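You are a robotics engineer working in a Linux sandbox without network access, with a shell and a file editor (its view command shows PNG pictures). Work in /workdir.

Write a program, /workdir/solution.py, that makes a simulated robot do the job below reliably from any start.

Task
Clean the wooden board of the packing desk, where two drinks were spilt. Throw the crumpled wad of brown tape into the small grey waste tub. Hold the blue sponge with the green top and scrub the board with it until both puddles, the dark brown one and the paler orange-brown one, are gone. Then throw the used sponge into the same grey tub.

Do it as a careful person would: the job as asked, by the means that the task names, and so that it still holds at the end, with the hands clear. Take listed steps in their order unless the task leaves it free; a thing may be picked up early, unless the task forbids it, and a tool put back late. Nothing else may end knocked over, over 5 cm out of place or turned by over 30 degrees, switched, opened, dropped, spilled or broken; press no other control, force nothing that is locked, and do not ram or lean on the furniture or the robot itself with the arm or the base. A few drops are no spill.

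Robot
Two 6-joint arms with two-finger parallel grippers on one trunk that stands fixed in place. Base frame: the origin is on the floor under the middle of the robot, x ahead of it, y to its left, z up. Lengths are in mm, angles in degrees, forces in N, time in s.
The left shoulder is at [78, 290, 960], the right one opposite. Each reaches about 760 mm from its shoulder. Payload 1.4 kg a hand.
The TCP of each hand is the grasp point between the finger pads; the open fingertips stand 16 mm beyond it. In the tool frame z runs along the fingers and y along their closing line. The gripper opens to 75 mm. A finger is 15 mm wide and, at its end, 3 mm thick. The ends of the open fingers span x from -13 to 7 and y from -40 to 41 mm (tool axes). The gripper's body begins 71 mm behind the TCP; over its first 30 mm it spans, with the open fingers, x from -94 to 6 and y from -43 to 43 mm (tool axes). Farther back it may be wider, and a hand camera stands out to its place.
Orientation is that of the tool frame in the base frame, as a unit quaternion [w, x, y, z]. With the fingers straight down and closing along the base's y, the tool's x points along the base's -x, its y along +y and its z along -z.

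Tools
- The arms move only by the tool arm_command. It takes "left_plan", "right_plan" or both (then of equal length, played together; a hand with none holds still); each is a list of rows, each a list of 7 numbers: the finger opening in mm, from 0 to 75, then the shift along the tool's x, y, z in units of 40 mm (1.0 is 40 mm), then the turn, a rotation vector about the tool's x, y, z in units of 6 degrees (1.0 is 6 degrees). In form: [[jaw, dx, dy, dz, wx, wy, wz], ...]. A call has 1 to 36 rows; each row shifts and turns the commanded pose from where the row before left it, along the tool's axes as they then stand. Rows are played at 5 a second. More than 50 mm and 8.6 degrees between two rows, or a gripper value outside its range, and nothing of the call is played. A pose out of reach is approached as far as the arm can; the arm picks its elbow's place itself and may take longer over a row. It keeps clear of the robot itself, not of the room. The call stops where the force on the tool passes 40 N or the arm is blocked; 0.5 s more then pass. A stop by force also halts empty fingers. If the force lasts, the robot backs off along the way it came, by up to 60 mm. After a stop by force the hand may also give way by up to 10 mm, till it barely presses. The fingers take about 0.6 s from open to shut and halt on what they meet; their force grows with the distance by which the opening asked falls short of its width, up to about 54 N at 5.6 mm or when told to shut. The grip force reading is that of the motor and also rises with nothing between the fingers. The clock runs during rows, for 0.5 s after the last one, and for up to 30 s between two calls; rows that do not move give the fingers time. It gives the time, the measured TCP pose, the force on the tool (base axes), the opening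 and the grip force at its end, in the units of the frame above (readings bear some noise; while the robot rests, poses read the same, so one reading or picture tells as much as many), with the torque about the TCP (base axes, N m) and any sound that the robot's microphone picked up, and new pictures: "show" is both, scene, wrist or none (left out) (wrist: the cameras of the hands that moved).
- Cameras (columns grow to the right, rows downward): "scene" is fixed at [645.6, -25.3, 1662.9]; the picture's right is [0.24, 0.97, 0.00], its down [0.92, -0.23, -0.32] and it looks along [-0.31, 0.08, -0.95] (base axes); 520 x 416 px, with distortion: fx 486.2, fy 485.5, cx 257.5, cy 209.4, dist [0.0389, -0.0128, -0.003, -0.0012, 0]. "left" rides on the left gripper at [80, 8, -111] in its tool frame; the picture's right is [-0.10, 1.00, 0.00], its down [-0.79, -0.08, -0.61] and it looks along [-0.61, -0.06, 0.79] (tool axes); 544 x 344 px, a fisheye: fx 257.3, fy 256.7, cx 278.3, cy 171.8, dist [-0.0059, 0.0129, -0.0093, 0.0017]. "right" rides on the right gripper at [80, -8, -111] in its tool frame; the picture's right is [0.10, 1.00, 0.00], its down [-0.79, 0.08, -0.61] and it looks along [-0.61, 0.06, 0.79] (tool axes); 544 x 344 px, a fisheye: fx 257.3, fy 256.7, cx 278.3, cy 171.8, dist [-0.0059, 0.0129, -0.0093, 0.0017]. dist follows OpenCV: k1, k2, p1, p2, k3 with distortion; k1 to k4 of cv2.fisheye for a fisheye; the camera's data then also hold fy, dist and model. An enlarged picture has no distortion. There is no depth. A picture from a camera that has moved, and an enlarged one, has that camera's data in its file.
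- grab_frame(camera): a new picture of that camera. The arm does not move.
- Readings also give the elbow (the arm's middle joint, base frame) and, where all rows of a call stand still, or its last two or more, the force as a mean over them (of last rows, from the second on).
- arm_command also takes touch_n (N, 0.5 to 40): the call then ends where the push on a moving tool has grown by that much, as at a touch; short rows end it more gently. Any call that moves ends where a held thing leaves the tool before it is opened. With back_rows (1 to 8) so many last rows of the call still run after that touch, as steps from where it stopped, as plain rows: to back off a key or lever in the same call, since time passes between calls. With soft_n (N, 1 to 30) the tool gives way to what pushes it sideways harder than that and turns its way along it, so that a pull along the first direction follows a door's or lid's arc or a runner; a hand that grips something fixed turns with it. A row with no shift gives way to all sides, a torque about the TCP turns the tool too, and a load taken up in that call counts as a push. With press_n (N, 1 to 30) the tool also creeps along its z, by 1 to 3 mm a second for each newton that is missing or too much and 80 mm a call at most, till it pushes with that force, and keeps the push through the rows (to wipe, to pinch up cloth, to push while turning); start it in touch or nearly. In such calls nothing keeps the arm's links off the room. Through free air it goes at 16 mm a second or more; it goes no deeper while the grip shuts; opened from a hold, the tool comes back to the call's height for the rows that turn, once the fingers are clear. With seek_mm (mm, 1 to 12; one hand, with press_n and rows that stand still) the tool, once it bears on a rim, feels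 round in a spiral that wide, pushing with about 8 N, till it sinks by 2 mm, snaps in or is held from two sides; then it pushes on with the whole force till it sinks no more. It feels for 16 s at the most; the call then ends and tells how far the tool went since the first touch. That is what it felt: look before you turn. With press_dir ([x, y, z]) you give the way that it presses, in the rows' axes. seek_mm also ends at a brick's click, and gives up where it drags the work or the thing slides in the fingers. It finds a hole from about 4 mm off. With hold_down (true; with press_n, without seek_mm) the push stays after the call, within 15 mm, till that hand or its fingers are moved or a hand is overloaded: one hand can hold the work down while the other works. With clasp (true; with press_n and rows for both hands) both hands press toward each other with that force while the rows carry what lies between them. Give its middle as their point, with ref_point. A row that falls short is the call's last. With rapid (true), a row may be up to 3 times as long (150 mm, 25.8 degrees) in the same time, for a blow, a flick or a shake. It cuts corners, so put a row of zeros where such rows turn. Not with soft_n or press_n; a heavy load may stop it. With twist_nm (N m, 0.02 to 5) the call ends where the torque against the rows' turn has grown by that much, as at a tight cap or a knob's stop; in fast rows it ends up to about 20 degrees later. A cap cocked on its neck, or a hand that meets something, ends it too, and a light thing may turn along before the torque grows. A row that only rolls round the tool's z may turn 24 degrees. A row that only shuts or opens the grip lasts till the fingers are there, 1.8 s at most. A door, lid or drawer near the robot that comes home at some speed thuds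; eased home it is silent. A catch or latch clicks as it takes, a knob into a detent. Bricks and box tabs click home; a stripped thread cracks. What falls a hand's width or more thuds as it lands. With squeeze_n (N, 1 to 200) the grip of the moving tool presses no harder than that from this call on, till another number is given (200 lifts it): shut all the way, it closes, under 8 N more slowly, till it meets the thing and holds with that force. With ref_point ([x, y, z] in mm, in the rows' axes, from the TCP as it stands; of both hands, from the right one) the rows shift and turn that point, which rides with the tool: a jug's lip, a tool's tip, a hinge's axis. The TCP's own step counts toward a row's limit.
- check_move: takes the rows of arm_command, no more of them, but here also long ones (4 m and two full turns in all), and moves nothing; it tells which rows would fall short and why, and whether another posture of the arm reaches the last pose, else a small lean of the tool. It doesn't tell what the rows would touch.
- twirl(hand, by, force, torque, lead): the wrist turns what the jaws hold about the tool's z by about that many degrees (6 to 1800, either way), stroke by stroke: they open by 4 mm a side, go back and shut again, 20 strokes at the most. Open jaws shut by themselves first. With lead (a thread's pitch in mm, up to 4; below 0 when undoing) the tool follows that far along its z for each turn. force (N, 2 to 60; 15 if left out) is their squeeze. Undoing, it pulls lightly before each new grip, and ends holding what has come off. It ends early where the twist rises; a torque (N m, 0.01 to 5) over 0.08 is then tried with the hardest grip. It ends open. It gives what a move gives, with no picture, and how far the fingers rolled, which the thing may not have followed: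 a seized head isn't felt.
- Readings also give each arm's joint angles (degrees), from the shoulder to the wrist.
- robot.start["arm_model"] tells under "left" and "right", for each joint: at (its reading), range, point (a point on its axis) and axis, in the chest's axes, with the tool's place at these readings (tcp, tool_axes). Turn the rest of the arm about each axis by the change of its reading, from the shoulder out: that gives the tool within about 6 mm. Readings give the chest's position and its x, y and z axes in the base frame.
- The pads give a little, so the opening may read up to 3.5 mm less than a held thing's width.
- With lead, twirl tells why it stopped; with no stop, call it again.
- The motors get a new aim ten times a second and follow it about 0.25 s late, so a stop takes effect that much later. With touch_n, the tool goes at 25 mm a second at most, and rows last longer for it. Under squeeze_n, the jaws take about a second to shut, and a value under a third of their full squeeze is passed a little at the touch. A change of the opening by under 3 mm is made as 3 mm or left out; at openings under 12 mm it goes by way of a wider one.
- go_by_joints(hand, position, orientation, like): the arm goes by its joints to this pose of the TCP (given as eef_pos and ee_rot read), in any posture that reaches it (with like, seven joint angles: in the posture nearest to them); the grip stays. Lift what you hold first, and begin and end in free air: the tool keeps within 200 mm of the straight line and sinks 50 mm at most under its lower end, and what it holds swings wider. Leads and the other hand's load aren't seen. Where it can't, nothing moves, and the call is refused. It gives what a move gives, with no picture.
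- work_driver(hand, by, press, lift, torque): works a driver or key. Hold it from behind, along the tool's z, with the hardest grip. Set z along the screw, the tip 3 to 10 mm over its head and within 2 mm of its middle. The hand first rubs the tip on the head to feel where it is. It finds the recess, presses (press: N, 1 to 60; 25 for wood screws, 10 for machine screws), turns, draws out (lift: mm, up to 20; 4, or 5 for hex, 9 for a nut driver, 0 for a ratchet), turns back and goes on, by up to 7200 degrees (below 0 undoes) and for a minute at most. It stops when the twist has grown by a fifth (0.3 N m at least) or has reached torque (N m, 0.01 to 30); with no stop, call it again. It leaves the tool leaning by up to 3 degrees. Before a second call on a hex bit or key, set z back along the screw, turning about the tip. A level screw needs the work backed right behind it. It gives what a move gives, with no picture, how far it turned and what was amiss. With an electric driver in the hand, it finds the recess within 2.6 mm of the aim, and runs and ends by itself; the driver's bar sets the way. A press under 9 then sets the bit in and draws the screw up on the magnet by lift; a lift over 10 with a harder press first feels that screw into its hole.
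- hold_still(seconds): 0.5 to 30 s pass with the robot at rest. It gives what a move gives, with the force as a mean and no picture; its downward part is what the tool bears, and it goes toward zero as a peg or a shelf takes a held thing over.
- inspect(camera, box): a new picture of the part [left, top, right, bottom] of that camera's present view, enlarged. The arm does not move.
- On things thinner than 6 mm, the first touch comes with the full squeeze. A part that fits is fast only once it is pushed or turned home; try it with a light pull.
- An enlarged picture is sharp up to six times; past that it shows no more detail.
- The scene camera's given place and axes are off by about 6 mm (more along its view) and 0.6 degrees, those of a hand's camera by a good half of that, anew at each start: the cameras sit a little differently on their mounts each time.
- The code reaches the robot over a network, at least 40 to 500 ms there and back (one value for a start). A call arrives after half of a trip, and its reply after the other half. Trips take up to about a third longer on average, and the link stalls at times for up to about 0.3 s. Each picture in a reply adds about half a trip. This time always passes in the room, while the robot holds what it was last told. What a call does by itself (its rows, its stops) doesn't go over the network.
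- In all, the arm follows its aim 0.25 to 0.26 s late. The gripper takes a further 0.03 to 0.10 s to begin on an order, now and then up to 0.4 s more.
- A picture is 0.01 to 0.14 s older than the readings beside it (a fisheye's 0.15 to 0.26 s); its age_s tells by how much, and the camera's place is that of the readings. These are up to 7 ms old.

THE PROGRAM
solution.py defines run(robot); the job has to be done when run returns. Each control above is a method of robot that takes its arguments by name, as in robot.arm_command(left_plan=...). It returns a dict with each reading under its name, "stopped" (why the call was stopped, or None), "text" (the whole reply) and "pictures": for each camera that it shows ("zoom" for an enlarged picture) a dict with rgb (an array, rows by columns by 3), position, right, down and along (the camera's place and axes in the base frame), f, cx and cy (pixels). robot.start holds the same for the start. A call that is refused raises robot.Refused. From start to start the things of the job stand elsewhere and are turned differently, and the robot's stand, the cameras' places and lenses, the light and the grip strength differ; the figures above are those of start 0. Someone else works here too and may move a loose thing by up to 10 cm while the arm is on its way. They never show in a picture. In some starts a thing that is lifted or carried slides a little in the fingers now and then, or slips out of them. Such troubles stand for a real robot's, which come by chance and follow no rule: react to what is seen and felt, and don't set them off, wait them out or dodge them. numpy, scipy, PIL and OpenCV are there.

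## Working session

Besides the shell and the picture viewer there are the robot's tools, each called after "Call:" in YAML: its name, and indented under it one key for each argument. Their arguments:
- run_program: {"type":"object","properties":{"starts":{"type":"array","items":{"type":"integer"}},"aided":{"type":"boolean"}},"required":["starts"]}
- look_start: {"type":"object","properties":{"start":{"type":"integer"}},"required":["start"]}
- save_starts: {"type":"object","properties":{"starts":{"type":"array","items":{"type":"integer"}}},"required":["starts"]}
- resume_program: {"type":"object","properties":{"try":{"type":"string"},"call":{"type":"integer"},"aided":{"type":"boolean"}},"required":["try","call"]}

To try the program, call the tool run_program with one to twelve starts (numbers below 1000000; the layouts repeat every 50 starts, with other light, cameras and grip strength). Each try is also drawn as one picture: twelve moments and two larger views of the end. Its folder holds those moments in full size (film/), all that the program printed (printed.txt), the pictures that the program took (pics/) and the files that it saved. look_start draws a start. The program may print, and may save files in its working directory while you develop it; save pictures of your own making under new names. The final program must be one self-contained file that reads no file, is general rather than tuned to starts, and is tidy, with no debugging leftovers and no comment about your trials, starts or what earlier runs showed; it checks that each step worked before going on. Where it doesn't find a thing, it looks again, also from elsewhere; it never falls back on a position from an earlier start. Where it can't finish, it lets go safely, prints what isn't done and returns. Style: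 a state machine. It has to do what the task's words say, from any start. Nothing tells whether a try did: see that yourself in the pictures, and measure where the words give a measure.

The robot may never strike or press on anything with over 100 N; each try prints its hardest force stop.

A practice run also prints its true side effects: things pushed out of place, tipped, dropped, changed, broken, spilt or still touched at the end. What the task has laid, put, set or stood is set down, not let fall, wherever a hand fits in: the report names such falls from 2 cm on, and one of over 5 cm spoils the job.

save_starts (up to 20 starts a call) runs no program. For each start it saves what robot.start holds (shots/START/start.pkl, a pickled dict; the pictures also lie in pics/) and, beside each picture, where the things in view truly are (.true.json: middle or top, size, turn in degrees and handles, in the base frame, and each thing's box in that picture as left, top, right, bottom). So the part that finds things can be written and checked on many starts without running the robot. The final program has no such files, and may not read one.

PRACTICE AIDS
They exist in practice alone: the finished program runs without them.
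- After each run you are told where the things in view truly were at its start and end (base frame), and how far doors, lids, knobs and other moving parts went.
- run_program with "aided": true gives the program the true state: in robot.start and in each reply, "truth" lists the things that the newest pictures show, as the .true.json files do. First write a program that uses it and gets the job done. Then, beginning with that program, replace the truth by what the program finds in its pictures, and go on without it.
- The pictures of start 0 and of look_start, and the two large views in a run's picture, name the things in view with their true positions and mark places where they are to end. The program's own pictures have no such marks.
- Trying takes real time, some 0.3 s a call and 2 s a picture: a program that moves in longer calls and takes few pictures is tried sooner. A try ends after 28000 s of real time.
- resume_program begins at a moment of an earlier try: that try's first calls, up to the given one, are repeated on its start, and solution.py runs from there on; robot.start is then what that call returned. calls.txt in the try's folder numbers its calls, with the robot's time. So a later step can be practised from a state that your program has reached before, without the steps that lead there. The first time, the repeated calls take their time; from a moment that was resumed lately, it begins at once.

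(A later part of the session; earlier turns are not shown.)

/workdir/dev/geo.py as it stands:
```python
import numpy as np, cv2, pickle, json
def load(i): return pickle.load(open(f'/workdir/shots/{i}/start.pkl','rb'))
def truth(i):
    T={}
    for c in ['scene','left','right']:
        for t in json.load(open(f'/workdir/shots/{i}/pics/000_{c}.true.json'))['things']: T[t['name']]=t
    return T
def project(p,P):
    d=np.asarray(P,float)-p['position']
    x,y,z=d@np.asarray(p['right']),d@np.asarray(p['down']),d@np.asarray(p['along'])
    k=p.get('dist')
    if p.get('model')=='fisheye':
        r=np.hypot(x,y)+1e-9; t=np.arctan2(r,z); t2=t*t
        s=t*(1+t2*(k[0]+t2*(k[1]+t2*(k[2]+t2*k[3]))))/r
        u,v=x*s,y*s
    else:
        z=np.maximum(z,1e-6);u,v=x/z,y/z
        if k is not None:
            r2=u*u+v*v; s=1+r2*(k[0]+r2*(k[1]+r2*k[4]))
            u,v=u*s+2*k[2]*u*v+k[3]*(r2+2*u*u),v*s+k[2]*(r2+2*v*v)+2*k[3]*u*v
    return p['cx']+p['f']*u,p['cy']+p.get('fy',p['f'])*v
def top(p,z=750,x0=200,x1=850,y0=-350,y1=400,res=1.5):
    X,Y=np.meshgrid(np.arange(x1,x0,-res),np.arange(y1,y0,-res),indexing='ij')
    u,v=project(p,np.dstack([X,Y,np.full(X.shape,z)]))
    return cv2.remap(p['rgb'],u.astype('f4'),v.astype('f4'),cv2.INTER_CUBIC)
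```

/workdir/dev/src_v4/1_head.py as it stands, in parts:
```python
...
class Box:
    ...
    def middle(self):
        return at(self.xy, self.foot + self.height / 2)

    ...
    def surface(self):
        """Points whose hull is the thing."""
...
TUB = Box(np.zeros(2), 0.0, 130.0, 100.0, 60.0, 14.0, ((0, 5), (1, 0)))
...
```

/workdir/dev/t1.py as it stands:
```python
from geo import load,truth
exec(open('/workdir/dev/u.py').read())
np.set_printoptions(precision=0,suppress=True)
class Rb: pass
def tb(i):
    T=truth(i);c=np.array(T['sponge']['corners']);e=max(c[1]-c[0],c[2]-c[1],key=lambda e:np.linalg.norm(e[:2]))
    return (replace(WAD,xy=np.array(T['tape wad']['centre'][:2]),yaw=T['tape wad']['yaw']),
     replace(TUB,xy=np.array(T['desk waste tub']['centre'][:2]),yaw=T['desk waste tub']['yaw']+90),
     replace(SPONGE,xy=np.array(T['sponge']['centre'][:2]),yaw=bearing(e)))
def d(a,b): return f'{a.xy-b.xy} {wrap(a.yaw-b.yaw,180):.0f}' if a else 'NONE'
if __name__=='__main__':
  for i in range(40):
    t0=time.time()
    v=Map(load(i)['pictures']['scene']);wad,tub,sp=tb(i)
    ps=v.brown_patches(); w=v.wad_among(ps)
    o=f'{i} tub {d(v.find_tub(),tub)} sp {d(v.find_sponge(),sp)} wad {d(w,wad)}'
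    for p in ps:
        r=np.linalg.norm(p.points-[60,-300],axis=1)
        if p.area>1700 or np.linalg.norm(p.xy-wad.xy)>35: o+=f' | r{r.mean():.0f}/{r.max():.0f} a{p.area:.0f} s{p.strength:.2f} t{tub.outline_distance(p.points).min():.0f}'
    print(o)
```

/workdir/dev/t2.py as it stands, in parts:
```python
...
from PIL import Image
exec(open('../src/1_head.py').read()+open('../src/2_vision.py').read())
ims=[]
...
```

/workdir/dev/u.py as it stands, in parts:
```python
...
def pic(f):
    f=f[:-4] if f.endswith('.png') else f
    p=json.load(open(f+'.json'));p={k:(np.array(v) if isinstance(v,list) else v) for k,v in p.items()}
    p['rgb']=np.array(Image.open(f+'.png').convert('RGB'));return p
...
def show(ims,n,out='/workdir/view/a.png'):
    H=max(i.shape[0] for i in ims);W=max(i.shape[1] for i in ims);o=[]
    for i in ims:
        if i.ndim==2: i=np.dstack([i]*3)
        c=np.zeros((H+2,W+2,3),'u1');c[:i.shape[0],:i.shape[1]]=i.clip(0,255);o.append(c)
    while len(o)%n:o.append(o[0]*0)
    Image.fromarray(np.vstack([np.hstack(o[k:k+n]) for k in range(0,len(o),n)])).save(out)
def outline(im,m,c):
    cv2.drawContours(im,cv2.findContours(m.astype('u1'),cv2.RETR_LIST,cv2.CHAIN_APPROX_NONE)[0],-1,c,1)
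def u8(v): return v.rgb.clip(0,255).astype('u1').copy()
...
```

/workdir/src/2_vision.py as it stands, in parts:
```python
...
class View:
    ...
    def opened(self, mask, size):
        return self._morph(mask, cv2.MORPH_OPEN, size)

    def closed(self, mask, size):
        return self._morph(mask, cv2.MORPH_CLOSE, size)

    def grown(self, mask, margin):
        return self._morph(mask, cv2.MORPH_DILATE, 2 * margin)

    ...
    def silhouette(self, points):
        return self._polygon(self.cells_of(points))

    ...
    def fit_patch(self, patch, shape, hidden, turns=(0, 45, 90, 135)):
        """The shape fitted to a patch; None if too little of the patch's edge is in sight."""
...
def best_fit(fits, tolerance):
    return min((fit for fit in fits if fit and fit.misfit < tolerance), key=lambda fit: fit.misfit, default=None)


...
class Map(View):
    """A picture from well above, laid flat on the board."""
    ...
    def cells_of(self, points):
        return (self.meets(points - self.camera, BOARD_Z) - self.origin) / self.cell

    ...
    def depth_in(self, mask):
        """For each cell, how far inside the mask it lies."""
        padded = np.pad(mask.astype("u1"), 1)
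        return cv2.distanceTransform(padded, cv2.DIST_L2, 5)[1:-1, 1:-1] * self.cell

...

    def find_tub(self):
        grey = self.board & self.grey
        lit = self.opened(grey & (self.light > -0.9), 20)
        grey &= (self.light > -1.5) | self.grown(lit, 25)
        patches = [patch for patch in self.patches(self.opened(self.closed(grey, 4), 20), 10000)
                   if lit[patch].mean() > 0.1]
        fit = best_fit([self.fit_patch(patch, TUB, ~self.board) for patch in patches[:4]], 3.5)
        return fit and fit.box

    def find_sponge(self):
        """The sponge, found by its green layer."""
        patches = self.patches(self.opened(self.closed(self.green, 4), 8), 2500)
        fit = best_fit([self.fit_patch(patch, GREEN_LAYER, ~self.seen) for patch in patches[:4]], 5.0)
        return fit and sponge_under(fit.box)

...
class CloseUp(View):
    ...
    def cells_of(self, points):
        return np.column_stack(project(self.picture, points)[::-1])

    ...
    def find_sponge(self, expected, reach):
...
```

```bash
cd /workdir/dev && python3 t1.py
```

```text
0 tub [-11.   9.] -0 sp [-10.   9.] 0 wad [-11.   8.] -2 | r486/523 a3555 s0.77 t80 | r570/596 a2632 s0.25 t40
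1 tub [-6.  7.] -0 sp [-5.  3.] 0 wad [-3.  5.] -0 | r436/471 a3539 s0.86 t91 | r533/559 a2509 s0.25 t36
2 tub [-2.  2.] 1 sp [-1. -0.] 4 wad [-1. -1.] -1 | r488/526 a3717 s0.88 t83 | r558/583 a2356 s0.21 t64
3 tub [-8. -8.] 0 sp [-10.  -9.] 1 wad [-10. -10.] -0 | r478/516 a3472 s0.80 t92 | r546/574 a3323 s0.30 t80 | r776/786 a281 s0.78 t367
4 tub [-3. -4.] -0 sp [-3. -3.] -1 wad [ 1. -2.] -1 | r532/568 a3854 s0.91 t84 | r647/674 a2822 s0.29 t65
5 tub [-7.  6.] -0 sp [-4.  6.] 1 wad [-7.  8.] 0 | r436/473 a3791 s0.86 t116 | r534/560 a2570 s0.27 t35
6 tub [-12.   6.] -0 sp [-11.   8.] 0 wad [-15.   6.] -1 | r480/517 a3888 s0.94 t128 | r595/622 a2628 s0.26 t58
7 tub [10. -6.] -0 sp [32. -4.] 88 wad [14. -6.] -1 | r492/530 a3485 s0.76 t71 | r567/592 a2428 s0.23 t65
8 tub [-2.  5.] -0 sp [-6.  3.] 2 wad [-1.  0.] 1 | r535/571 a3290 s0.72 t88 | r624/651 a2542 s0.25 t65
9 tub [-6. -6.] -0 sp [-9. -8.] 1 wad [-2. -7.] 2 | r530/560 a3269 s0.86 t55 | r644/669 a2556 s0.25 t90
10 tub [1. 9.] -0 sp [2. 9.] 4 wad [3. 9.] 2 | r496/536 a3974 s0.81 t77 | r564/592 a2990 s0.32 t40
11 tub [-11.  12.] 1 sp [-12.   9.] 1 wad [-8. 10.] 6 | r536/573 a3501 s0.71 t67 | r622/650 a3141 s0.27 t85
12 tub [ -6. -11.] 0 sp [ -5. -11.] -0 wad [-4. -9.] 2 | r473/510 a3854 s0.94 t125 | r573/604 a3357 s0.32 t55
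13 tub [-13.   6.] 0 sp [-10.   7.] -0 wad [-12.   7.] -1 | r489/526 a3384 s0.72 t115 | r547/572 a2392 s0.23 t47
14 tub [ 6. -4.] -1 sp [ 8. -6.] 3 wad [ 7. -7.] 0 | r486/523 a3787 s0.93 t112 | r588/619 a3481 s0.33 t50
15 tub [6. 3.] -1 sp [12.  6.] -1 wad [6. 6.] -3 | r444/481 a2914 s0.75 t58 | r547/568 a1978 s0.23 t100
16 tub [5. 5.] -1 sp [5. 7.] -4 wad [2. 1.] 1 | r490/527 a3933 s0.86 t79 | r586/613 a2642 s0.25 t66
17 tub [-11.   4.] -0 sp [-13.   6.] 0 wad [-15.   3.] 3 | r484/523 a3625 s0.74 t132 | r549/577 a3254 s0.28 t54
18 tub [ -2. -11.] 1 sp [ -5. -15.] -0 wad [ -1. -17.] -2 | r422/459 a3812 s0.76 t70 | r532/557 a2434 s0.26 t62
19 tub [-5. 13.] 0 sp [-6. 16.] 1 wad [-8. 10.] 0 | r489/525 a3848 s0.86 t120 | r603/630 a2632 s0.22 t41
20 tub [-5.  9.] 1 sp [-4.  7.] 0 wad [-6.  9.] 1 | r487/523 a3712 s0.80 t88 | r603/629 a2635 s0.25 t53
21 tub [-17.  14.] 0 sp [-18.  14.] 0 wad [-17.  16.] 3 | r444/482 a3496 s0.70 t76 | r502/530 a3436 s0.33 t60
22 tub [-18.  12.] -0 sp [-19.  12.] 5 wad [-17.  10.] -0 | r481/518 a3706 s0.84 t104 | r566/592 a2502 s0.24 t51
23 tub [-4. 17.] 1 sp [-5. 19.] 0 wad [-2. 15.] 1 | r445/483 a3969 s0.93 t95 | r539/565 a2711 s0.27 t51
24 tub [14.  8.] -0 sp [12.  7.] 1 wad [15.  5.] -2 | r552/587 a3728 s0.86 t99 | r665/691 a2617 s0.24 t41
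25 tub [ 1. -3.] -0 sp [9. 0.] 7 wad [-2. -7.] 0 | r434/472 a3242 s0.69 t85 | r535/561 a2232 s0.23 t76
26 tub [  9. -13.] -0 sp [  9. -13.] -0 wad [  7. -15.] 1 | r487/520 a3139 s0.72 t57 | r586/612 a2581 s0.25 t71
27 tub [-11.  -5.] 1 sp [-10.  -6.] 1 wad [-8. -8.] 2 | r473/510 a3841 s0.83 t94 | r571/596 a2570 s0.26 t67
28 tub [ 1. -1.] -2 sp [2. 1.] 2 wad [ 2. -4.] 0 | r482/520 a3978 s0.88 t103 | r581/607 a2682 s0.25 t57
29 tub [-6.  1.] -1 sp [2. 4.] -1 wad [-8.  5.] -2 | r535/573 a3807 s0.92 t108 | r621/644 a2192 s0.25 t44
30 tub [-12.   1.] 0 sp [-14.   4.] 6 wad [-15.   1.] 2 | r425/461 a4012 s0.80 t103 | r553/587 a3488 s0.31 t60
31 tub [-7. 14.] 1 sp [-8. 17.] 0 wad [-5. 17.] -3 | r540/576 a3744 s0.81 t93 | r647/672 a2419 s0.24 t49
32 tub [-4. -3.] -0 sp [-4. -7.] -2 wad [-4. -3.] 2 | r532/566 a3312 s0.73 t91 | r618/644 a2648 s0.26 t51
33 tub [-8.  1.] 0 sp [-7.  3.] -1 wad [-6. -1.] -1 | r427/466 a3355 s0.54 t95 | r529/560 a3294 s0.32 t65
34 tub [-4.  4.] 0 sp [-3.  3.] 1 wad [-4.  1.] 2 | r435/470 a3818 s0.89 t87 | r563/590 a2770 s0.28 t59
35 tub [261. -28.] -0 sp [ 1. 10.] -0 wad [-4.  9.] -2 | r496/535 a3942 s0.93 t85 | r562/587 a2596 s0.25 t54
36 tub [6. 6.] -1 sp [5. 8.] -4 wad [5. 4.] 4 | r545/582 a3728 s0.73 t97 | r656/682 a2678 s0.26 t44
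37 tub [-3. -8.] 0 sp [-2. -7.] 3 wad [ -2. -10.] 2 | r479/514 a3506 s0.72 t63 | r604/635 a3085 s0.22 t80
38 tub [-2. 10.] -0 sp [2. 9.] 1 wad [-3.  8.] -0 | r443/480 a3728 s0.85 t85 | r538/564 a2534 s0.22 t53
39 tub [-7. -5.] 1 sp [-3. -9.] -4 wad [-4. -7.] 1 | r429/466 a3638 s0.87 t112 | r533/564 a3267 s0.30 t50
```

```bash
cd /workdir/dev && cat > t9.py <<'E'
from geo import load,truth
exec(open('/workdir/dev/u.py').read())
ims=[]
for i in (35,7):
    v=Map(load(i)['pictures']['scene'])
    im=u8(v)
    outline(im,v.board,(0,0,255))
    outline(im,v.grey&v.board,(255,255,0))
    outline(im,v.green,(255,0,255))
    t=v.find_tub();s=v.find_sponge()
    for b in (t,s):
        if b: outline(im,v.silhouette(b.surface()),(255,0,0))
    ims+= [u8(v),im]
show(ims,2)
E
python3 t9.py
```

```text
(no output)
```

View /workdir/view/a.png

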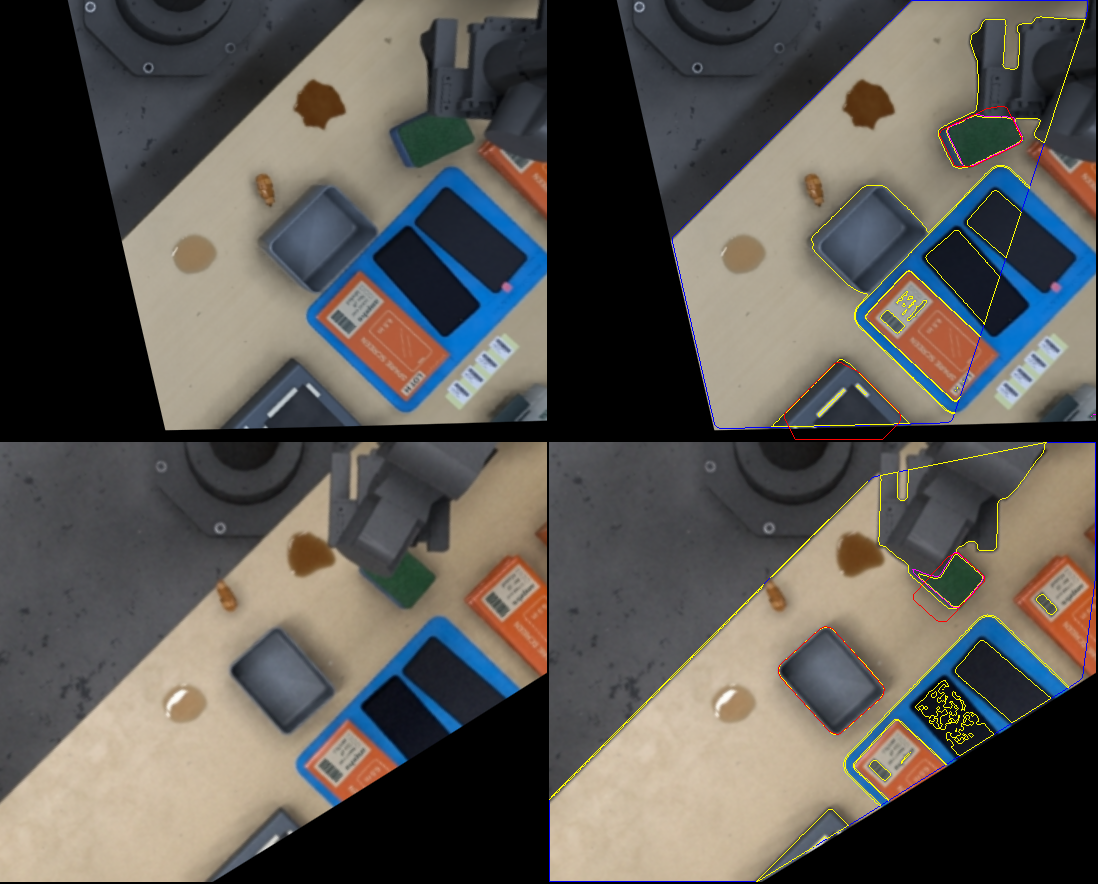

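```bash
cd /workdir && cp -r src dev/src_v5 && python3 - <<'E'
import re
p='src/2_vision.py';s=open(p).read()
old='''        fit = best_fit([self.fit_patch(patch, TUB, ~self.board) for patch in patches[:4]], 3.5)
        return fit and fit.box
'''
new='''        fits = [self.fit_patch(patch, TUB, ~self.board) for patch in patches[:4]]
        fit = best_fit([fit for fit in fits if fit and self.shows_all_of(fit.box)], 3.5)
        return fit and fit.box
'''
assert old in s; s=s.replace(old,new)
old='''    def find_tub(self):
'''
new='''    def shows_all_of(self, box):
        depths = self.depth_in(self.seen)[self.silhouette(box.surface())]
        return len(depths) > 0 and depths.min() > 3

    def find_tub(self):
'''
s=s.replace(old,new)
open(p,'w').write(s)
E
cd dev && cat > t9.py <<'E'
from geo import load,truth
exec(open('/workdir/dev/u.py').read())
from t1 import tb,d
for i in range(40):
    v=Map(load(i)['pictures']['scene'])
    grey = v.board & v.grey
    lit = v.opened(grey & (v.light > -0.9), 20)
    grey &= (v.light > -1.5) | v.grown(lit, 25)
    patches = [patch for patch in v.patches(v.opened(v.closed(grey, 4), 20), 10000) if lit[patch].mean() > 0.1]
    fits=[v.fit_patch(p,TUB,~v.board) for p in patches[:4]]
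    print(i,' | '.join(f'{f.box.xy-tb(i)[1].xy} m{f.misfit:.2f} {v.shows_all_of(f.box)} a{p.sum()/v.silhouette(f.box.surface()).sum():.2f}' for f,p in zip(fits,patches) if f))
E
python3 t9.py; grep -n -i -B3 -A3 "MOVED" ../runs/026_start8/log.txt | cut -c1-220
```

```text
0 [-11.   9.] m0.75 True a0.99 | [-316.  241.] m3.44 False a1.03
1 [-6.  7.] m1.23 True a0.99
2 [-237.  140.] m7.30 True a1.64 | [-2.  2.] m0.72 True a1.01
3 [-8. -8.] m1.90 True a1.04
4 [-3. -4.] m1.55 True a1.02
5 [232.  15.] m3.36 False a1.12 | [-7.  6.] m0.98 True a1.01 | [-239.  281.] m7.35 True a0.80
6 [-12.   6.] m1.29 True a0.99
7 [-239.  154.] m7.01 True a1.74 | [10. -6.] m0.76 True a1.00
8 [-2.  5.] m2.27 True a1.04
9 [-312.  272.] m6.10 True a1.05 | [-6. -6.] m1.19 True a1.00 | [-205.  353.] m2.52 False a0.75
10 [-238.  261.] m8.57 True a1.53 | [1. 9.] m1.18 True a1.01
11 [-11.  12.] m1.19 True a0.98
12 [-292.  236.] m7.86 True a1.50 | [ -6. -11.] m0.67 True a1.00
13 [-13.   6.] m1.09 True a1.01
14 [-342.  149.] m5.82 False a1.15 | [ 6. -4.] m1.42 True a1.02
15 [-235.  128.] m7.97 True a1.79 | [6. 3.] m1.74 True a1.03
16 [5. 5.] m2.31 True a1.04
17 [-11.   4.] m2.45 True a1.06
18 [ -2. -11.] m1.53 True a1.03
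19 [-5. 13.] m1.60 True a1.02
20 [-5.  9.] m1.24 True a0.98 | [-265.  264.] m7.53 True a0.83 | [-156.  354.] m4.41 False a0.81
21 [-17.  14.] m1.43 True a1.01
22 [-18.  12.] m1.53 True a1.02
23 [257.   9.] m3.95 False a1.29 | [-4. 17.] m1.42 True a1.01 | [-334.  240.] m4.04 False a1.08
24 [14.  8.] m1.96 True a1.03
25 [-260.  115.] m6.74 False a1.29 | [ 1. -3.] m2.08 True a1.04
26 [  9. -13.] m1.50 True a1.02
27 [-295.  167.] m8.61 True a2.13 | [-11.  -5.] m2.36 True a1.06
28 [-270.  199.] m7.11 True a1.71 | [ 1. -1.] m2.77 True a1.06
29 [-297.  174.] m7.53 True a1.83 | [-6.  1.] m1.62 True a1.03
30 [-12.   1.] m2.61 True a1.06
31 [-7. 14.] m2.09 True a1.02 | [-251.  200.] m6.55 True a0.78
32 [-4. -3.] m1.06 True a1.01
33 [-8.  1.] m3.13 True a1.05
34 [-291.  217.] m6.89 True a1.46 | [-4.  4.] m1.31 True a1.02
35 [-0. 10.] m1.39 True a1.01 | [-258.  249.] m7.34 True a0.89 | [261. -28.] m1.38 False a0.76
36 [-333.  314.] m6.77 False a1.08 | [-299.   97.] m4.60 True a1.09 | [6. 6.] m0.95 True a0.99
37 [-272.  140.] m4.66 True a1.26 | [-3. -8.] m1.51 True a1.00
38 [-265.  216.] m8.28 True a1.75 | [-2. 10.] m0.97 True a1.00
39 [-230.  217.] m6.35 True a1.68 | [-7. -5.] m1.79 True a1.03
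99-#176 t372 p41 STATE scrub 
100-#180 t378 p43 load located [ 11.1 -17.8] [-15.2   9.9   8. ] |r [617.1 -70.9 818.6] [72.2 41.3 -1.5] w29.1 F[-16.   -2.8  -0.1] T:sponge[621. -63. 801.]
101-  !! 181 right hand out of reach, approached as far as the arm can: row 5 (row 5: the arm can't take that pose from this posture; short by 10.0 mm and 0.0 degrees)
102:#184 t383 p44 TUB MOVED |r [617.  -94.8 804.7] [72.1 40.3 -0.1] w29.1 F[10.8  3.  -1.8] T:sponge[618. -87. 784.]
103-#187 t390 p45 STATE scrub 
104-#191 t397 p47 load located [-2.6  0.8] [-4.2 -7.9  8. ] |r [632.1 -87.1 824.2] [52.2 42.1 -1.3] w29.1 F[1.4 0.2 3.1] T:sponge[638. -81. 804.]
105-   td [635.2 -85.7 787.3] 14.28 7.30 [0.1 0.3 3. ]
--
115-#211 t456 p50 residue [650.3 -99.1] 0  |r [399.  204.6 877.2] [56. 47. -0.] w29.1 F[ -8.  -10.4  -1.2] T:sponge[409. 209. 852.]
116-#211 t456 p50 STATE bin_sponge 
117-#211 t456 p50 drop Pose([604.1  59.7 872. ] [-46.6  46.5  48. ]) |r [399.  204.6 877.2] [56. 47. -0.] w29.1 F[ -8.  -10.4  -1.2] T:sponge[409. 209. 852.]
118:#214 t464 p51 TUB MOVED |r [602.8  58.7 873.3] [-46.4  46.2  48.1] w29.1 F[-4.6 -2.6  1.7] T:wad[624.  78. 764.] T:sponge[625.  52. 855.] T:tub[622.  71. 780.]
119-#216 t470 p52 STATE bin_sponge 
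120-#216 t470 p52 drop Pose([604.   63.3 872. ] [-46.3  46.5  48. ]) |r [400.4 204.2 872.6] [55.7 46.4 -0.2] w29.1 F[-7.3 -8.4 -0.2] T:sponge[412. 207. 847.]
121-#220 t478 p54 load located [-2.8 21.7] [-6.8 -7.1  8. ] |r [603.2  63.4 872.7] [-46.   46.4  48.3] w29.1 F[-6.9 -7.6  1.1] T:wad[624.  78. 764.] T:sponge[626.  56. 854.] T:tub[622.  71. 780.]
```

```bash
cd /workdir/dev && cat > t9.py <<'E'
from geo import load,truth
exec(open('/workdir/dev/u.py').read())
from t1 import tb,d
ims=[]
for i in (8,16,17,27,28,30,33,25):
    v=Map(load(i)['pictures']['scene'])
    grey = v.board & v.grey
    lit = v.opened(grey & (v.light > -0.9), 20)
    grey &= (v.light > -1.5) | v.grown(lit, 25)
    patches = [patch for patch in v.patches(v.opened(v.closed(grey, 4), 20), 10000) if lit[patch].mean() > 0.1]
    t=v.find_tub()
    im=u8(v)
    for p in patches: outline(im,p,(255,255,0))
    outline(im,v.silhouette(t.surface()),(255,0,0))
    c=v.cells_of(t.middle[None])[0].astype(int)
    im=np.pad(im,((90,90),(90,90),(0,0)))[c[0]:c[0]+180,c[1]:c[1]+180]
    ims.append(cv2.resize(im,None,fx=1.8,fy=1.8,interpolation=cv2.INTER_NEAREST))
R='/workdir/runs/026_start8/pics/'
b=Map(pic(R+'081_scene'));t=b.find_tub()
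for f in ('081','218','250'):
    v=Map(pic(R+f+'_scene'))
    place = v.silhouette(t.surface())
    taken = b.wood & v.grey & ~v.wood & v.grown(place, 40) & ~place
    im=u8(v);outline(im,v.opened(taken,6),(255,255,0));outline(im,v.opened(place&v.wood&~b.wood,6),(255,0,255));outline(im,place,(255,0,0))
    c=v.cells_of(t.middle[None])[0].astype(int)
    im=np.pad(im,((90,90),(90,90),(0,0)))[c[0]:c[0]+180,c[1]:c[1]+180]
    ims.append(cv2.resize(im,None,fx=1.8,fy=1.8,interpolation=cv2.INTER_NEAREST))
show(ims,4)
E
python3 t9.py
```

```text
(no output)
```

View /workdir/view/a.png

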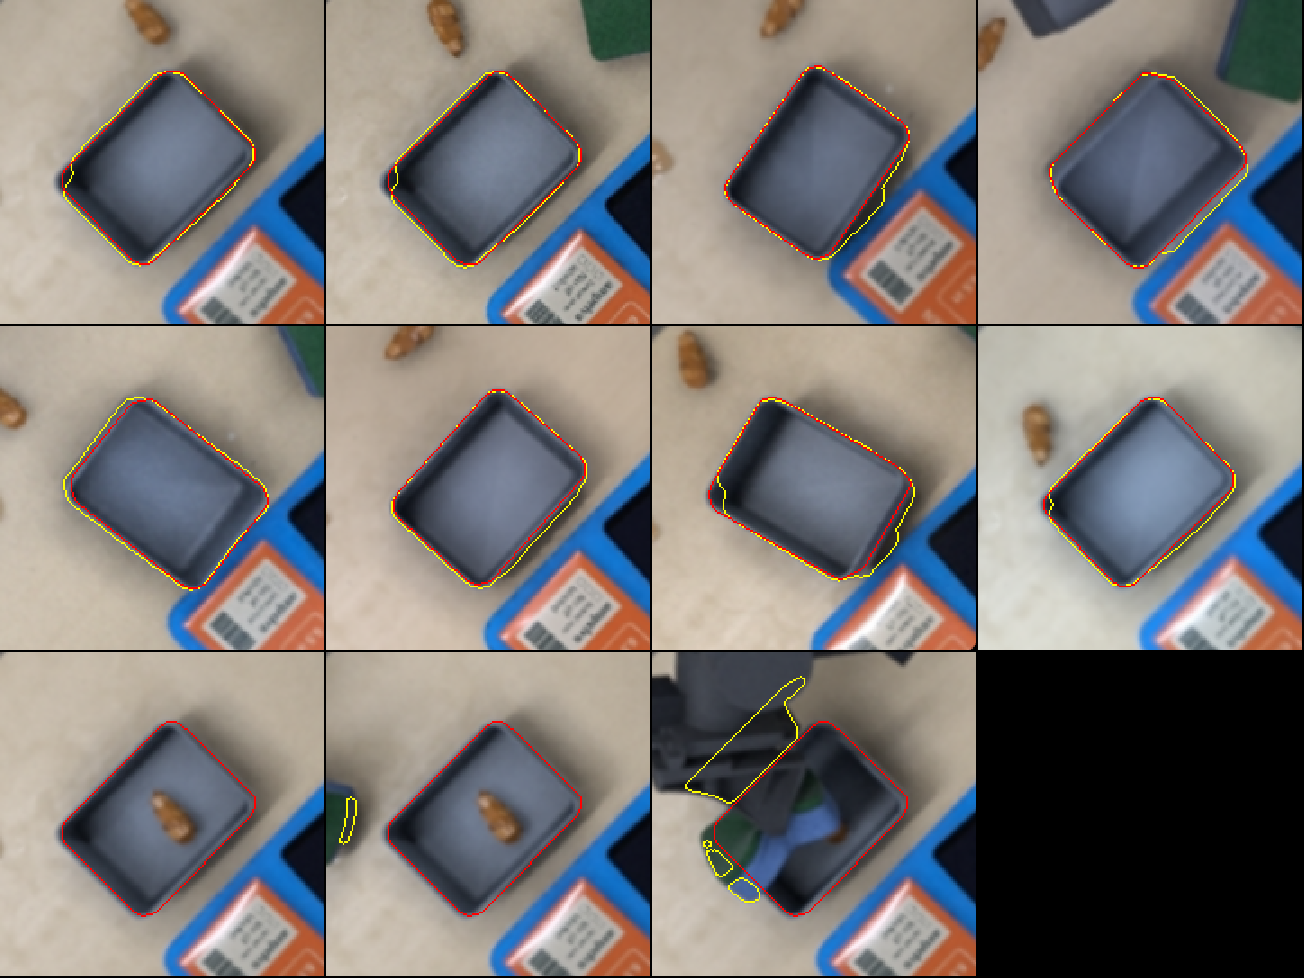

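```bash
cd /workdir && grep -v "^   td" runs/026_start31/log.txt | cut -c1-230 | sed -n '20,100p'
```

```text
#33 t61 p8 STATE pass_sponge 
#33 t61 p8 stage Pose([566.9 159.2 779.5] [-47.8  25.    0. ]) Pose([436.3 179.3 779.5] [51.9 25.   0. ]) |r [ 267.8 -437.6 1001.1] [-30.3  12.5  -0.5] w0.0 F[-0.4  2.1 -1.2]
#35 t68 p9 sponge seen <Box([575.8 145.6] yaw -50 foot 778.6) m0.34 l2.7> |l [550.6 177.8 869.2] [-47.4  25.1   0.4] w75.0 F[-6.2  0.9  0.2] T:sponge[579. 138. 766.]
#37 t72 p10 sponge seen <Box([577.3 141. ] yaw -51 foot 777.9) m0.31 l2.7> |l [575.2 147.3 825.1] [-50.1  25.8   1.5] w75.0 F[-0.2  0.2  1.1] T:sponge[579. 138. 766.]
#42 t78 p10 felt -6.97 Pose([573.8 143.8 784.3] [-50.5  25.    1.4]) |l [575.2 142.9 765.3] [-50.4  25.9   1.7] w75.0 F[-2.2  1.   4. ] T:sponge[579. 138. 766.]
#47 t84 p10 down |l [573.9 143.  774.9] [-50.4  25.7   1.6] w75.0 F[-5.6  1.6  3. ] T:sponge[579. 138. 766.]
#49 t90 p11 gripped |l [575.6 142.3 776.3] [-50.4  25.8   1.9] w34.3 F[-2.9  0.7  2.5] T:sponge[581. 138. 767.]
#55 t100 p11 put |l [445.2 161.8 781.4] [51.6 25.   1.1] w31.5 F[-0.8 -0.6  3.5] T:sponge[453. 171. 768.]
#59 t111 p11 let go |l [439.2 164.3 826.7] [51.7 24.6  2.6] w0.7 F[ 2.  -0.6 -1.4] T:sponge[447. 173. 766.]
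#59 t111 p11 STATE survey 
#63 t117 p13 in tub True False |l [ 297.3  389.2 1030.1] [19.9 18.   0.2] w0.7 F[-4.1 -0.9 -4.4]
#63 t117 p13 survey Box([651.3  49.4] yaw -44 foot 750.0) Box([439.6 187.6] yaw 52 foot 750.0) None <[456.2  66.2] [ 681.1 -118.5]> |l [ 297.3  389.2 1030.1] [19.9 18.   0.2] w0.7 F[-4.1 -0.9 -4.4]
#63 t117 p13 STATE take_sponge 
#67 t125 p16 sponge seen <Box([446.2 181.5] yaw 56 foot 792.8) m0.30 l3.4> |r [418.5 128.4 878.2] [51.5 45.2 -0.3] w75.0 F[-3.7 -3.7  1. ] T:sponge[447. 173. 766.]
#69 t128 p17 sponge seen <Box([444.3 182.1] yaw 56 foot 792.0) m0.29 l4.2> |r [439.1 178.3 840.2] [56.1 45.6 -3.2] w75.0 F[-1.6 -1.3  1.4] T:sponge[447. 173. 766.]
#74 t134 p17 felt -5.88 Pose([438.2 178.1 798.9] [56. 45. -4.]) |r [439.7 180.5 781. ] [56.1 45.8 -3.6] w74.8 F[-1.7 -3.2  6.8] T:sponge[447. 173. 766.]
#79 t140 p17 down |r [440.  180.2 793.4] [56.1 45.7 -3.7] w75.0 F[-0.8 -0.2  2.2] T:sponge[447. 173. 766.]
#81 t146 p18 gripped |r [442.4 181.8 795.2] [55.8 46.5 -4.1] w29.7 F[-2.2 -2.6  2.1] T:sponge[451. 173. 767.]
#81 t146 p18 STATE scrub 
#85 t150 p20 load located None [ 1.9 -4.6 12.1] |r [444.7  47.8 818.5] [43.4 40.5 -4.5] w28.2 F[ 2.8  3.7 -0.4] T:sponge[450.  42. 790.]
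#90 t156 p20 down [456.2  66.2] Pose([460.2  59.6 795.2] [42.7 46.5 -4.1]) 12 [78.4 80.2] |r [451.5  52.6 790.8] [43.  43.2 -4.2] w28.4 F[-3.7 -3.3  6.7] T:sponge[457.  46. 767.]
#93 t168 p21 rubbed 21.46 |r [472.   53.5 793.1] [41.3 47.  -5.7] w28.4 F[8.3 3.3 0.5] T:sponge[485.  44. 768.]
#95 t179 p21 rubbed 21.56 |r [459.2  71.5 793.2] [43.3 46.9 -2.7] w28.4 F[5.1 6.4 0.9] T:sponge[467.  68. 768.]
#97 t190 p21 rubbed 21.46 |r [471.8  51.8 793.1] [41.3 46.5 -5.7] w28.4 F[7.9 3.1 0.1] T:sponge[484.  42. 768.]
#99 t200 p21 rubbed 21.96 |r [458.   72.7 793.6] [43.4 47.5 -2.7] w28.2 F[ 5.1  6.9 -0.8] T:sponge[466.  70. 768.]
#100 t202 p21 STATE scrub 
#104 t207 p23 load located [ 11.7 -22.8] [ 1.9 -4.6 12.1] |r [ 665.5 -136.2  832.3] [45.9 41.8 -4.5] w28.2 F[-6.2 -0.5  0.6] T:sponge[ 668. -137.  808.]
#107 t209 p25 load located [-0.8  0.9] [ 13.5 -27.3  12.1] |r [ 674.9 -160.2  831.3] [46.  41.7 -4.5] w28.2 F[-15.4  -2.5   0.9] T:sponge[ 677. -161.  807.]
#111 t215 p25 down [ 681.1 -118.5] Pose([ 686.8 -147.7  795.2] [46.3 46.5 -4.1]) 12 [44.3 69.9] |r [ 681.1 -158.   786. ] [46.2 43.2 -5. ] w28.4 F[-8.9 -1.5  6.1] T:sponge[ 682. -160.  767.]
#114 t225 p26 rubbed 12.80 |r [ 681.9 -162.4  770.5] [46.5 42.9 -4.1] w28.4 F[12.2  0.4  1.9] T:sponge[ 694. -165.  767.]
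#116 t234 p26 rubbed 23.60 |r [ 688.2 -147.9  781.3] [47.  45.3 -5.3] w28.4 F[11.7  2.7  1.5] T:sponge[ 693. -146.  767.]
#118 t244 p26 rubbed 15.40 |r [ 682.8 -161.7  773.1] [46.6 43.3 -4.4] w28.4 F[12.1  0.4  2.4] T:sponge[ 694. -165.  767.]
#120 t253 p26 rubbed 28.10 |r [ 688.5 -145.7  785.8] [47.2 46.1 -5.5] w28.4 F[12.5  3.4  1.5] T:sponge[ 692. -144.  767.]
#121 t255 p26 STATE check_board 
#124 t259 p27 residue [456.2  66.2] 0  |r [ 681.7 -120.1  870.4] [16.6 45.9 -0.3] w28.2 F[ 2.6 -0.1  0.4] T:sponge[ 697. -124.  855.]
#127 t265 p28 residue [ 681.1 -118.5] 815 [668.5 -97.3] |r [442.7 178.8 879.2] [51.4 46.5 -0.1] w28.2 F[-5.2 -8.1 -0.7] T:sponge[452. 174. 847.]
#127 t265 p28 STATE scrub 
#131 t272 p30 load located None [ 12.8 -26.5  12.1] |r [ 663.2 -124.5  835.2] [ 4.1 42.1 -3.9] w28.2 F[5.5 2.5 2. ] T:sponge[ 671. -131.  805.]
#135 t277 p30 down [668.5 -97.3] Pose([ 678.4 -125.9  795.2] [ 3.4 46.5 -4.1]) 12 [58.2 61.7] |r [ 667.6 -122.9  789.7] [ 3.8 43.6 -3.7] w28.4 F[-5.6 -2.6  5.2] T:sponge[ 675. -130.  767.]
#138 t287 p31 rubbed 29.60 |r [ 686.  -128.3  791.3] [ 2.4 47.7 -3.4] w28.4 F[11.9  2.2  3.1] T:sponge[ 699. -140.  767.]
#140 t297 p31 rubbed 22.50 |r [ 676.5 -115.2  784.2] [ 3.7 46.  -3. ] w28.4 F[11.4  4.8  1.7] T:sponge[ 692. -119.  767.]
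#142 t306 p31 rubbed 29.20 |r [ 687.1 -130.2  790.9] [ 2.4 47.5 -3.3] w28.4 F[12.4  2.5  2. ] T:sponge[ 701. -142.  767.]
#144 t315 p31 rubbed 19.30 |r [ 675.3 -117.2  781. ] [ 3.7 45.2 -3. ] w28.4 F[10.8  4.9  0.5] T:sponge[ 694. -120.  767.]
#145 t317 p31 STATE check_board 
#148 t320 p32 residue [456.2  66.2] 0  |r [ 677.6 -119.3  870.4] [16.  45.2 -0.1] w28.2 F[-10.5  -2.4  -1.1] T:sponge[ 687. -122.  841.]
#151 t326 p33 residue [ 681.1 -118.5] 56 [677. -75.] |r [441.  179.  881.9] [51.4 46.6  0.2] w28.2 F[-5.6 -7.1 -1.2] T:sponge[452. 176. 850.]
#151 t326 p33 STATE scrub 
#155 t333 p35 load located [-5.4 -2.3] [ 12.8 -26.5  12.1] |r [ 660.9 -123.9  799. ] [49.9 38.6 -2.1] w28.2 F[15.7  3.3 -2.6] T:sponge[ 665. -122.  779.]
#159 t336 p37 load located [7.5 1.7] [  7.4 -28.8  12.1] |r [ 667.6 -123.8  828.3] [49.8 40.5 -3.5] w28.2 F[ 7.6  2.6 -1. ] T:sponge[ 668. -122.  801.]
#162 t338 p39 load located [ 2. -0.] [ 14.9 -27.1  12.1] |r [ 672.7 -125.   838.2] [49.8 41.7 -4.2] w28.2 F[10.5  2.7  0.4] T:sponge[ 673. -124.  810.]
#165 t342 p39 down [677. -75.] Pose([ 683.3 -114.1  795.2] [50.  46.5 -4.1]) 8 [29.9 33.2] |r [ 676.5 -124.2  792.2] [49.9 42.7 -4.7] w28.2 F[-4.8 -1.1  3.6] T:sponge[ 679. -123.  768.]
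#167 t350 p40 rubbed 23.70 |r [ 684.4 -128.4  790.5] [49.2 43.3 -5.9] w28.2 F[9.7 2.7 1.6] T:sponge[ 689. -132.  767.]
#168 t356 p40 rubbed 23.60 |r [ 679.3 -122.5  790.4] [50.3 43.4 -4.5] w28.4 F[14.5  3.4  0.7] T:sponge[ 682. -123.  767.]
#169 t363 p40 rubbed 24.50 |r [ 684.6 -127.3  791.3] [49.4 43.7 -6. ] w28.2 F[12.5  1.7  1. ] T:sponge[ 689. -130.  767.]
#170 t369 p40 rubbed 22.70 |r [ 679.5 -122.7  789.5] [50.4 43.5 -4.4] w28.4 F[11.4  2.3  2. ] T:sponge[ 682. -123.  767.]
#171 t371 p40 STATE check_board 
  !! 172 right hand out of reach, approached as far as the arm can: row 3 (row 3: the arm is stretched; short by 8.0 mm and 0.0 degrees)
#174 t374 p41 residue [456.2  66.2] 0  |r [ 682.  -120.6  865.6] [16.4 46.6  0.3] w28.2 F[10.   2.7  1. ] T:sponge[ 696. -125.  840.]
#177 t381 p42 residue [ 681.1 -118.5] 0  |r [439.4 179.7 882.6] [51.3 46.9  0.1] w28.2 F[-6.2 -8.4 -1. ] T:sponge[452. 177. 851.]
#177 t381 p42 STATE bin_sponge 
#177 t381 p42 drop Pose([658.2  12.  877.1] [-42.1  46.5  48. ]) |r [439.4 179.7 882.6] [51.3 46.9  0.1] w28.2 F[-6.2 -8.4 -1. ] T:sponge[452. 177. 851.]
#181 t388 p44 load located [-20.1  28.5] [ 16.9 -27.1  12.1] |r [655.   11.5 874.6] [-41.9  46.2  47.8] w28.2 F[-4.5 -2.6  1.6] T:wad[621.  45. 764.] T:sponge[679.   4. 847.] T:tub[658.  35. 780.]
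#184 t390 p46 load located [-9.   0.6] [-3.2  1.4 12.1] |r [639.9  39.2 879.6] [-41.9  46.2  48.4] w28.2 F[-6.8 -4.6  0.7] T:wad[621.  45. 764.] T:sponge[665.  29. 852.] T:tub[658.  35. 780.]
#187 t392 p48 load located [-0.1  1.9] [-12.2   2.   12.1] |r [626.2  38.  857.6] [-42.3  45.6  46.3] w28.2 F[-0.2 -0.9 -1.2] T:wad[621.  45. 764.] T:sponge[651.  26. 828.] T:tub[658.  35. 780.]
#187 t392 p48 release Pose([629.   43.  877.1] [-42.1  46.5  48. ]) |r [626.2  38.  857.6] [-42.3  45.6  46.3] w28.2 F[-0.2 -0.9 -1.2] T:wad[621.  45. 764.] T:sponge[651.  26. 828.] T:tub[658.  35. 780.]
#190 t402 p48 let go |r [627.4  38.5 899.8] [-42.5  46.   47.2] w0.4 F[ 2.2  1.3 -1. ] T:wad[621.  45. 764.] T:sponge[653.  39. 779.] T:tub[657.  35. 780.]
#190 t402 p48 STATE survey 
#193 t406 p50 in tub True True |r [ 266.5 -441.1  998. ] [-30.   12.2   0.8] w0.4 F[-5.7  2.4 -3.7]
#193 t406 p50 survey Box([651.3  49.4] yaw -44 foot 750.0) Box([655.7  50.8] yaw -61 foot 750.0) None <[456.2  66.2] [ 681.1 -118.5]> |r [ 266.5 -441.1  998. ] [-30.   12.2   0.8] w0.4 F[-5.7  2.4 -3.7]
#194 t406 p51 end 0 |r [ 266.5 -441.1  998. ] [-30.   12.2   0.8] w0.4 F[-5.7  2.4 -3.7] T:wad[619.  61. 765.] T:sponge[653.  39. 779.] T:tub[657.  35. 780.]
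#195 t406 p52 end 0 |r [ 266.5 -441.1  998. ] [-30.   12.2   0.8] w0.4 F[-5.7  2.4 -3.7] T:wad[619.  61. 765.] T:sponge[653.  39. 779.] T:tub[657.  35. 780.]
```

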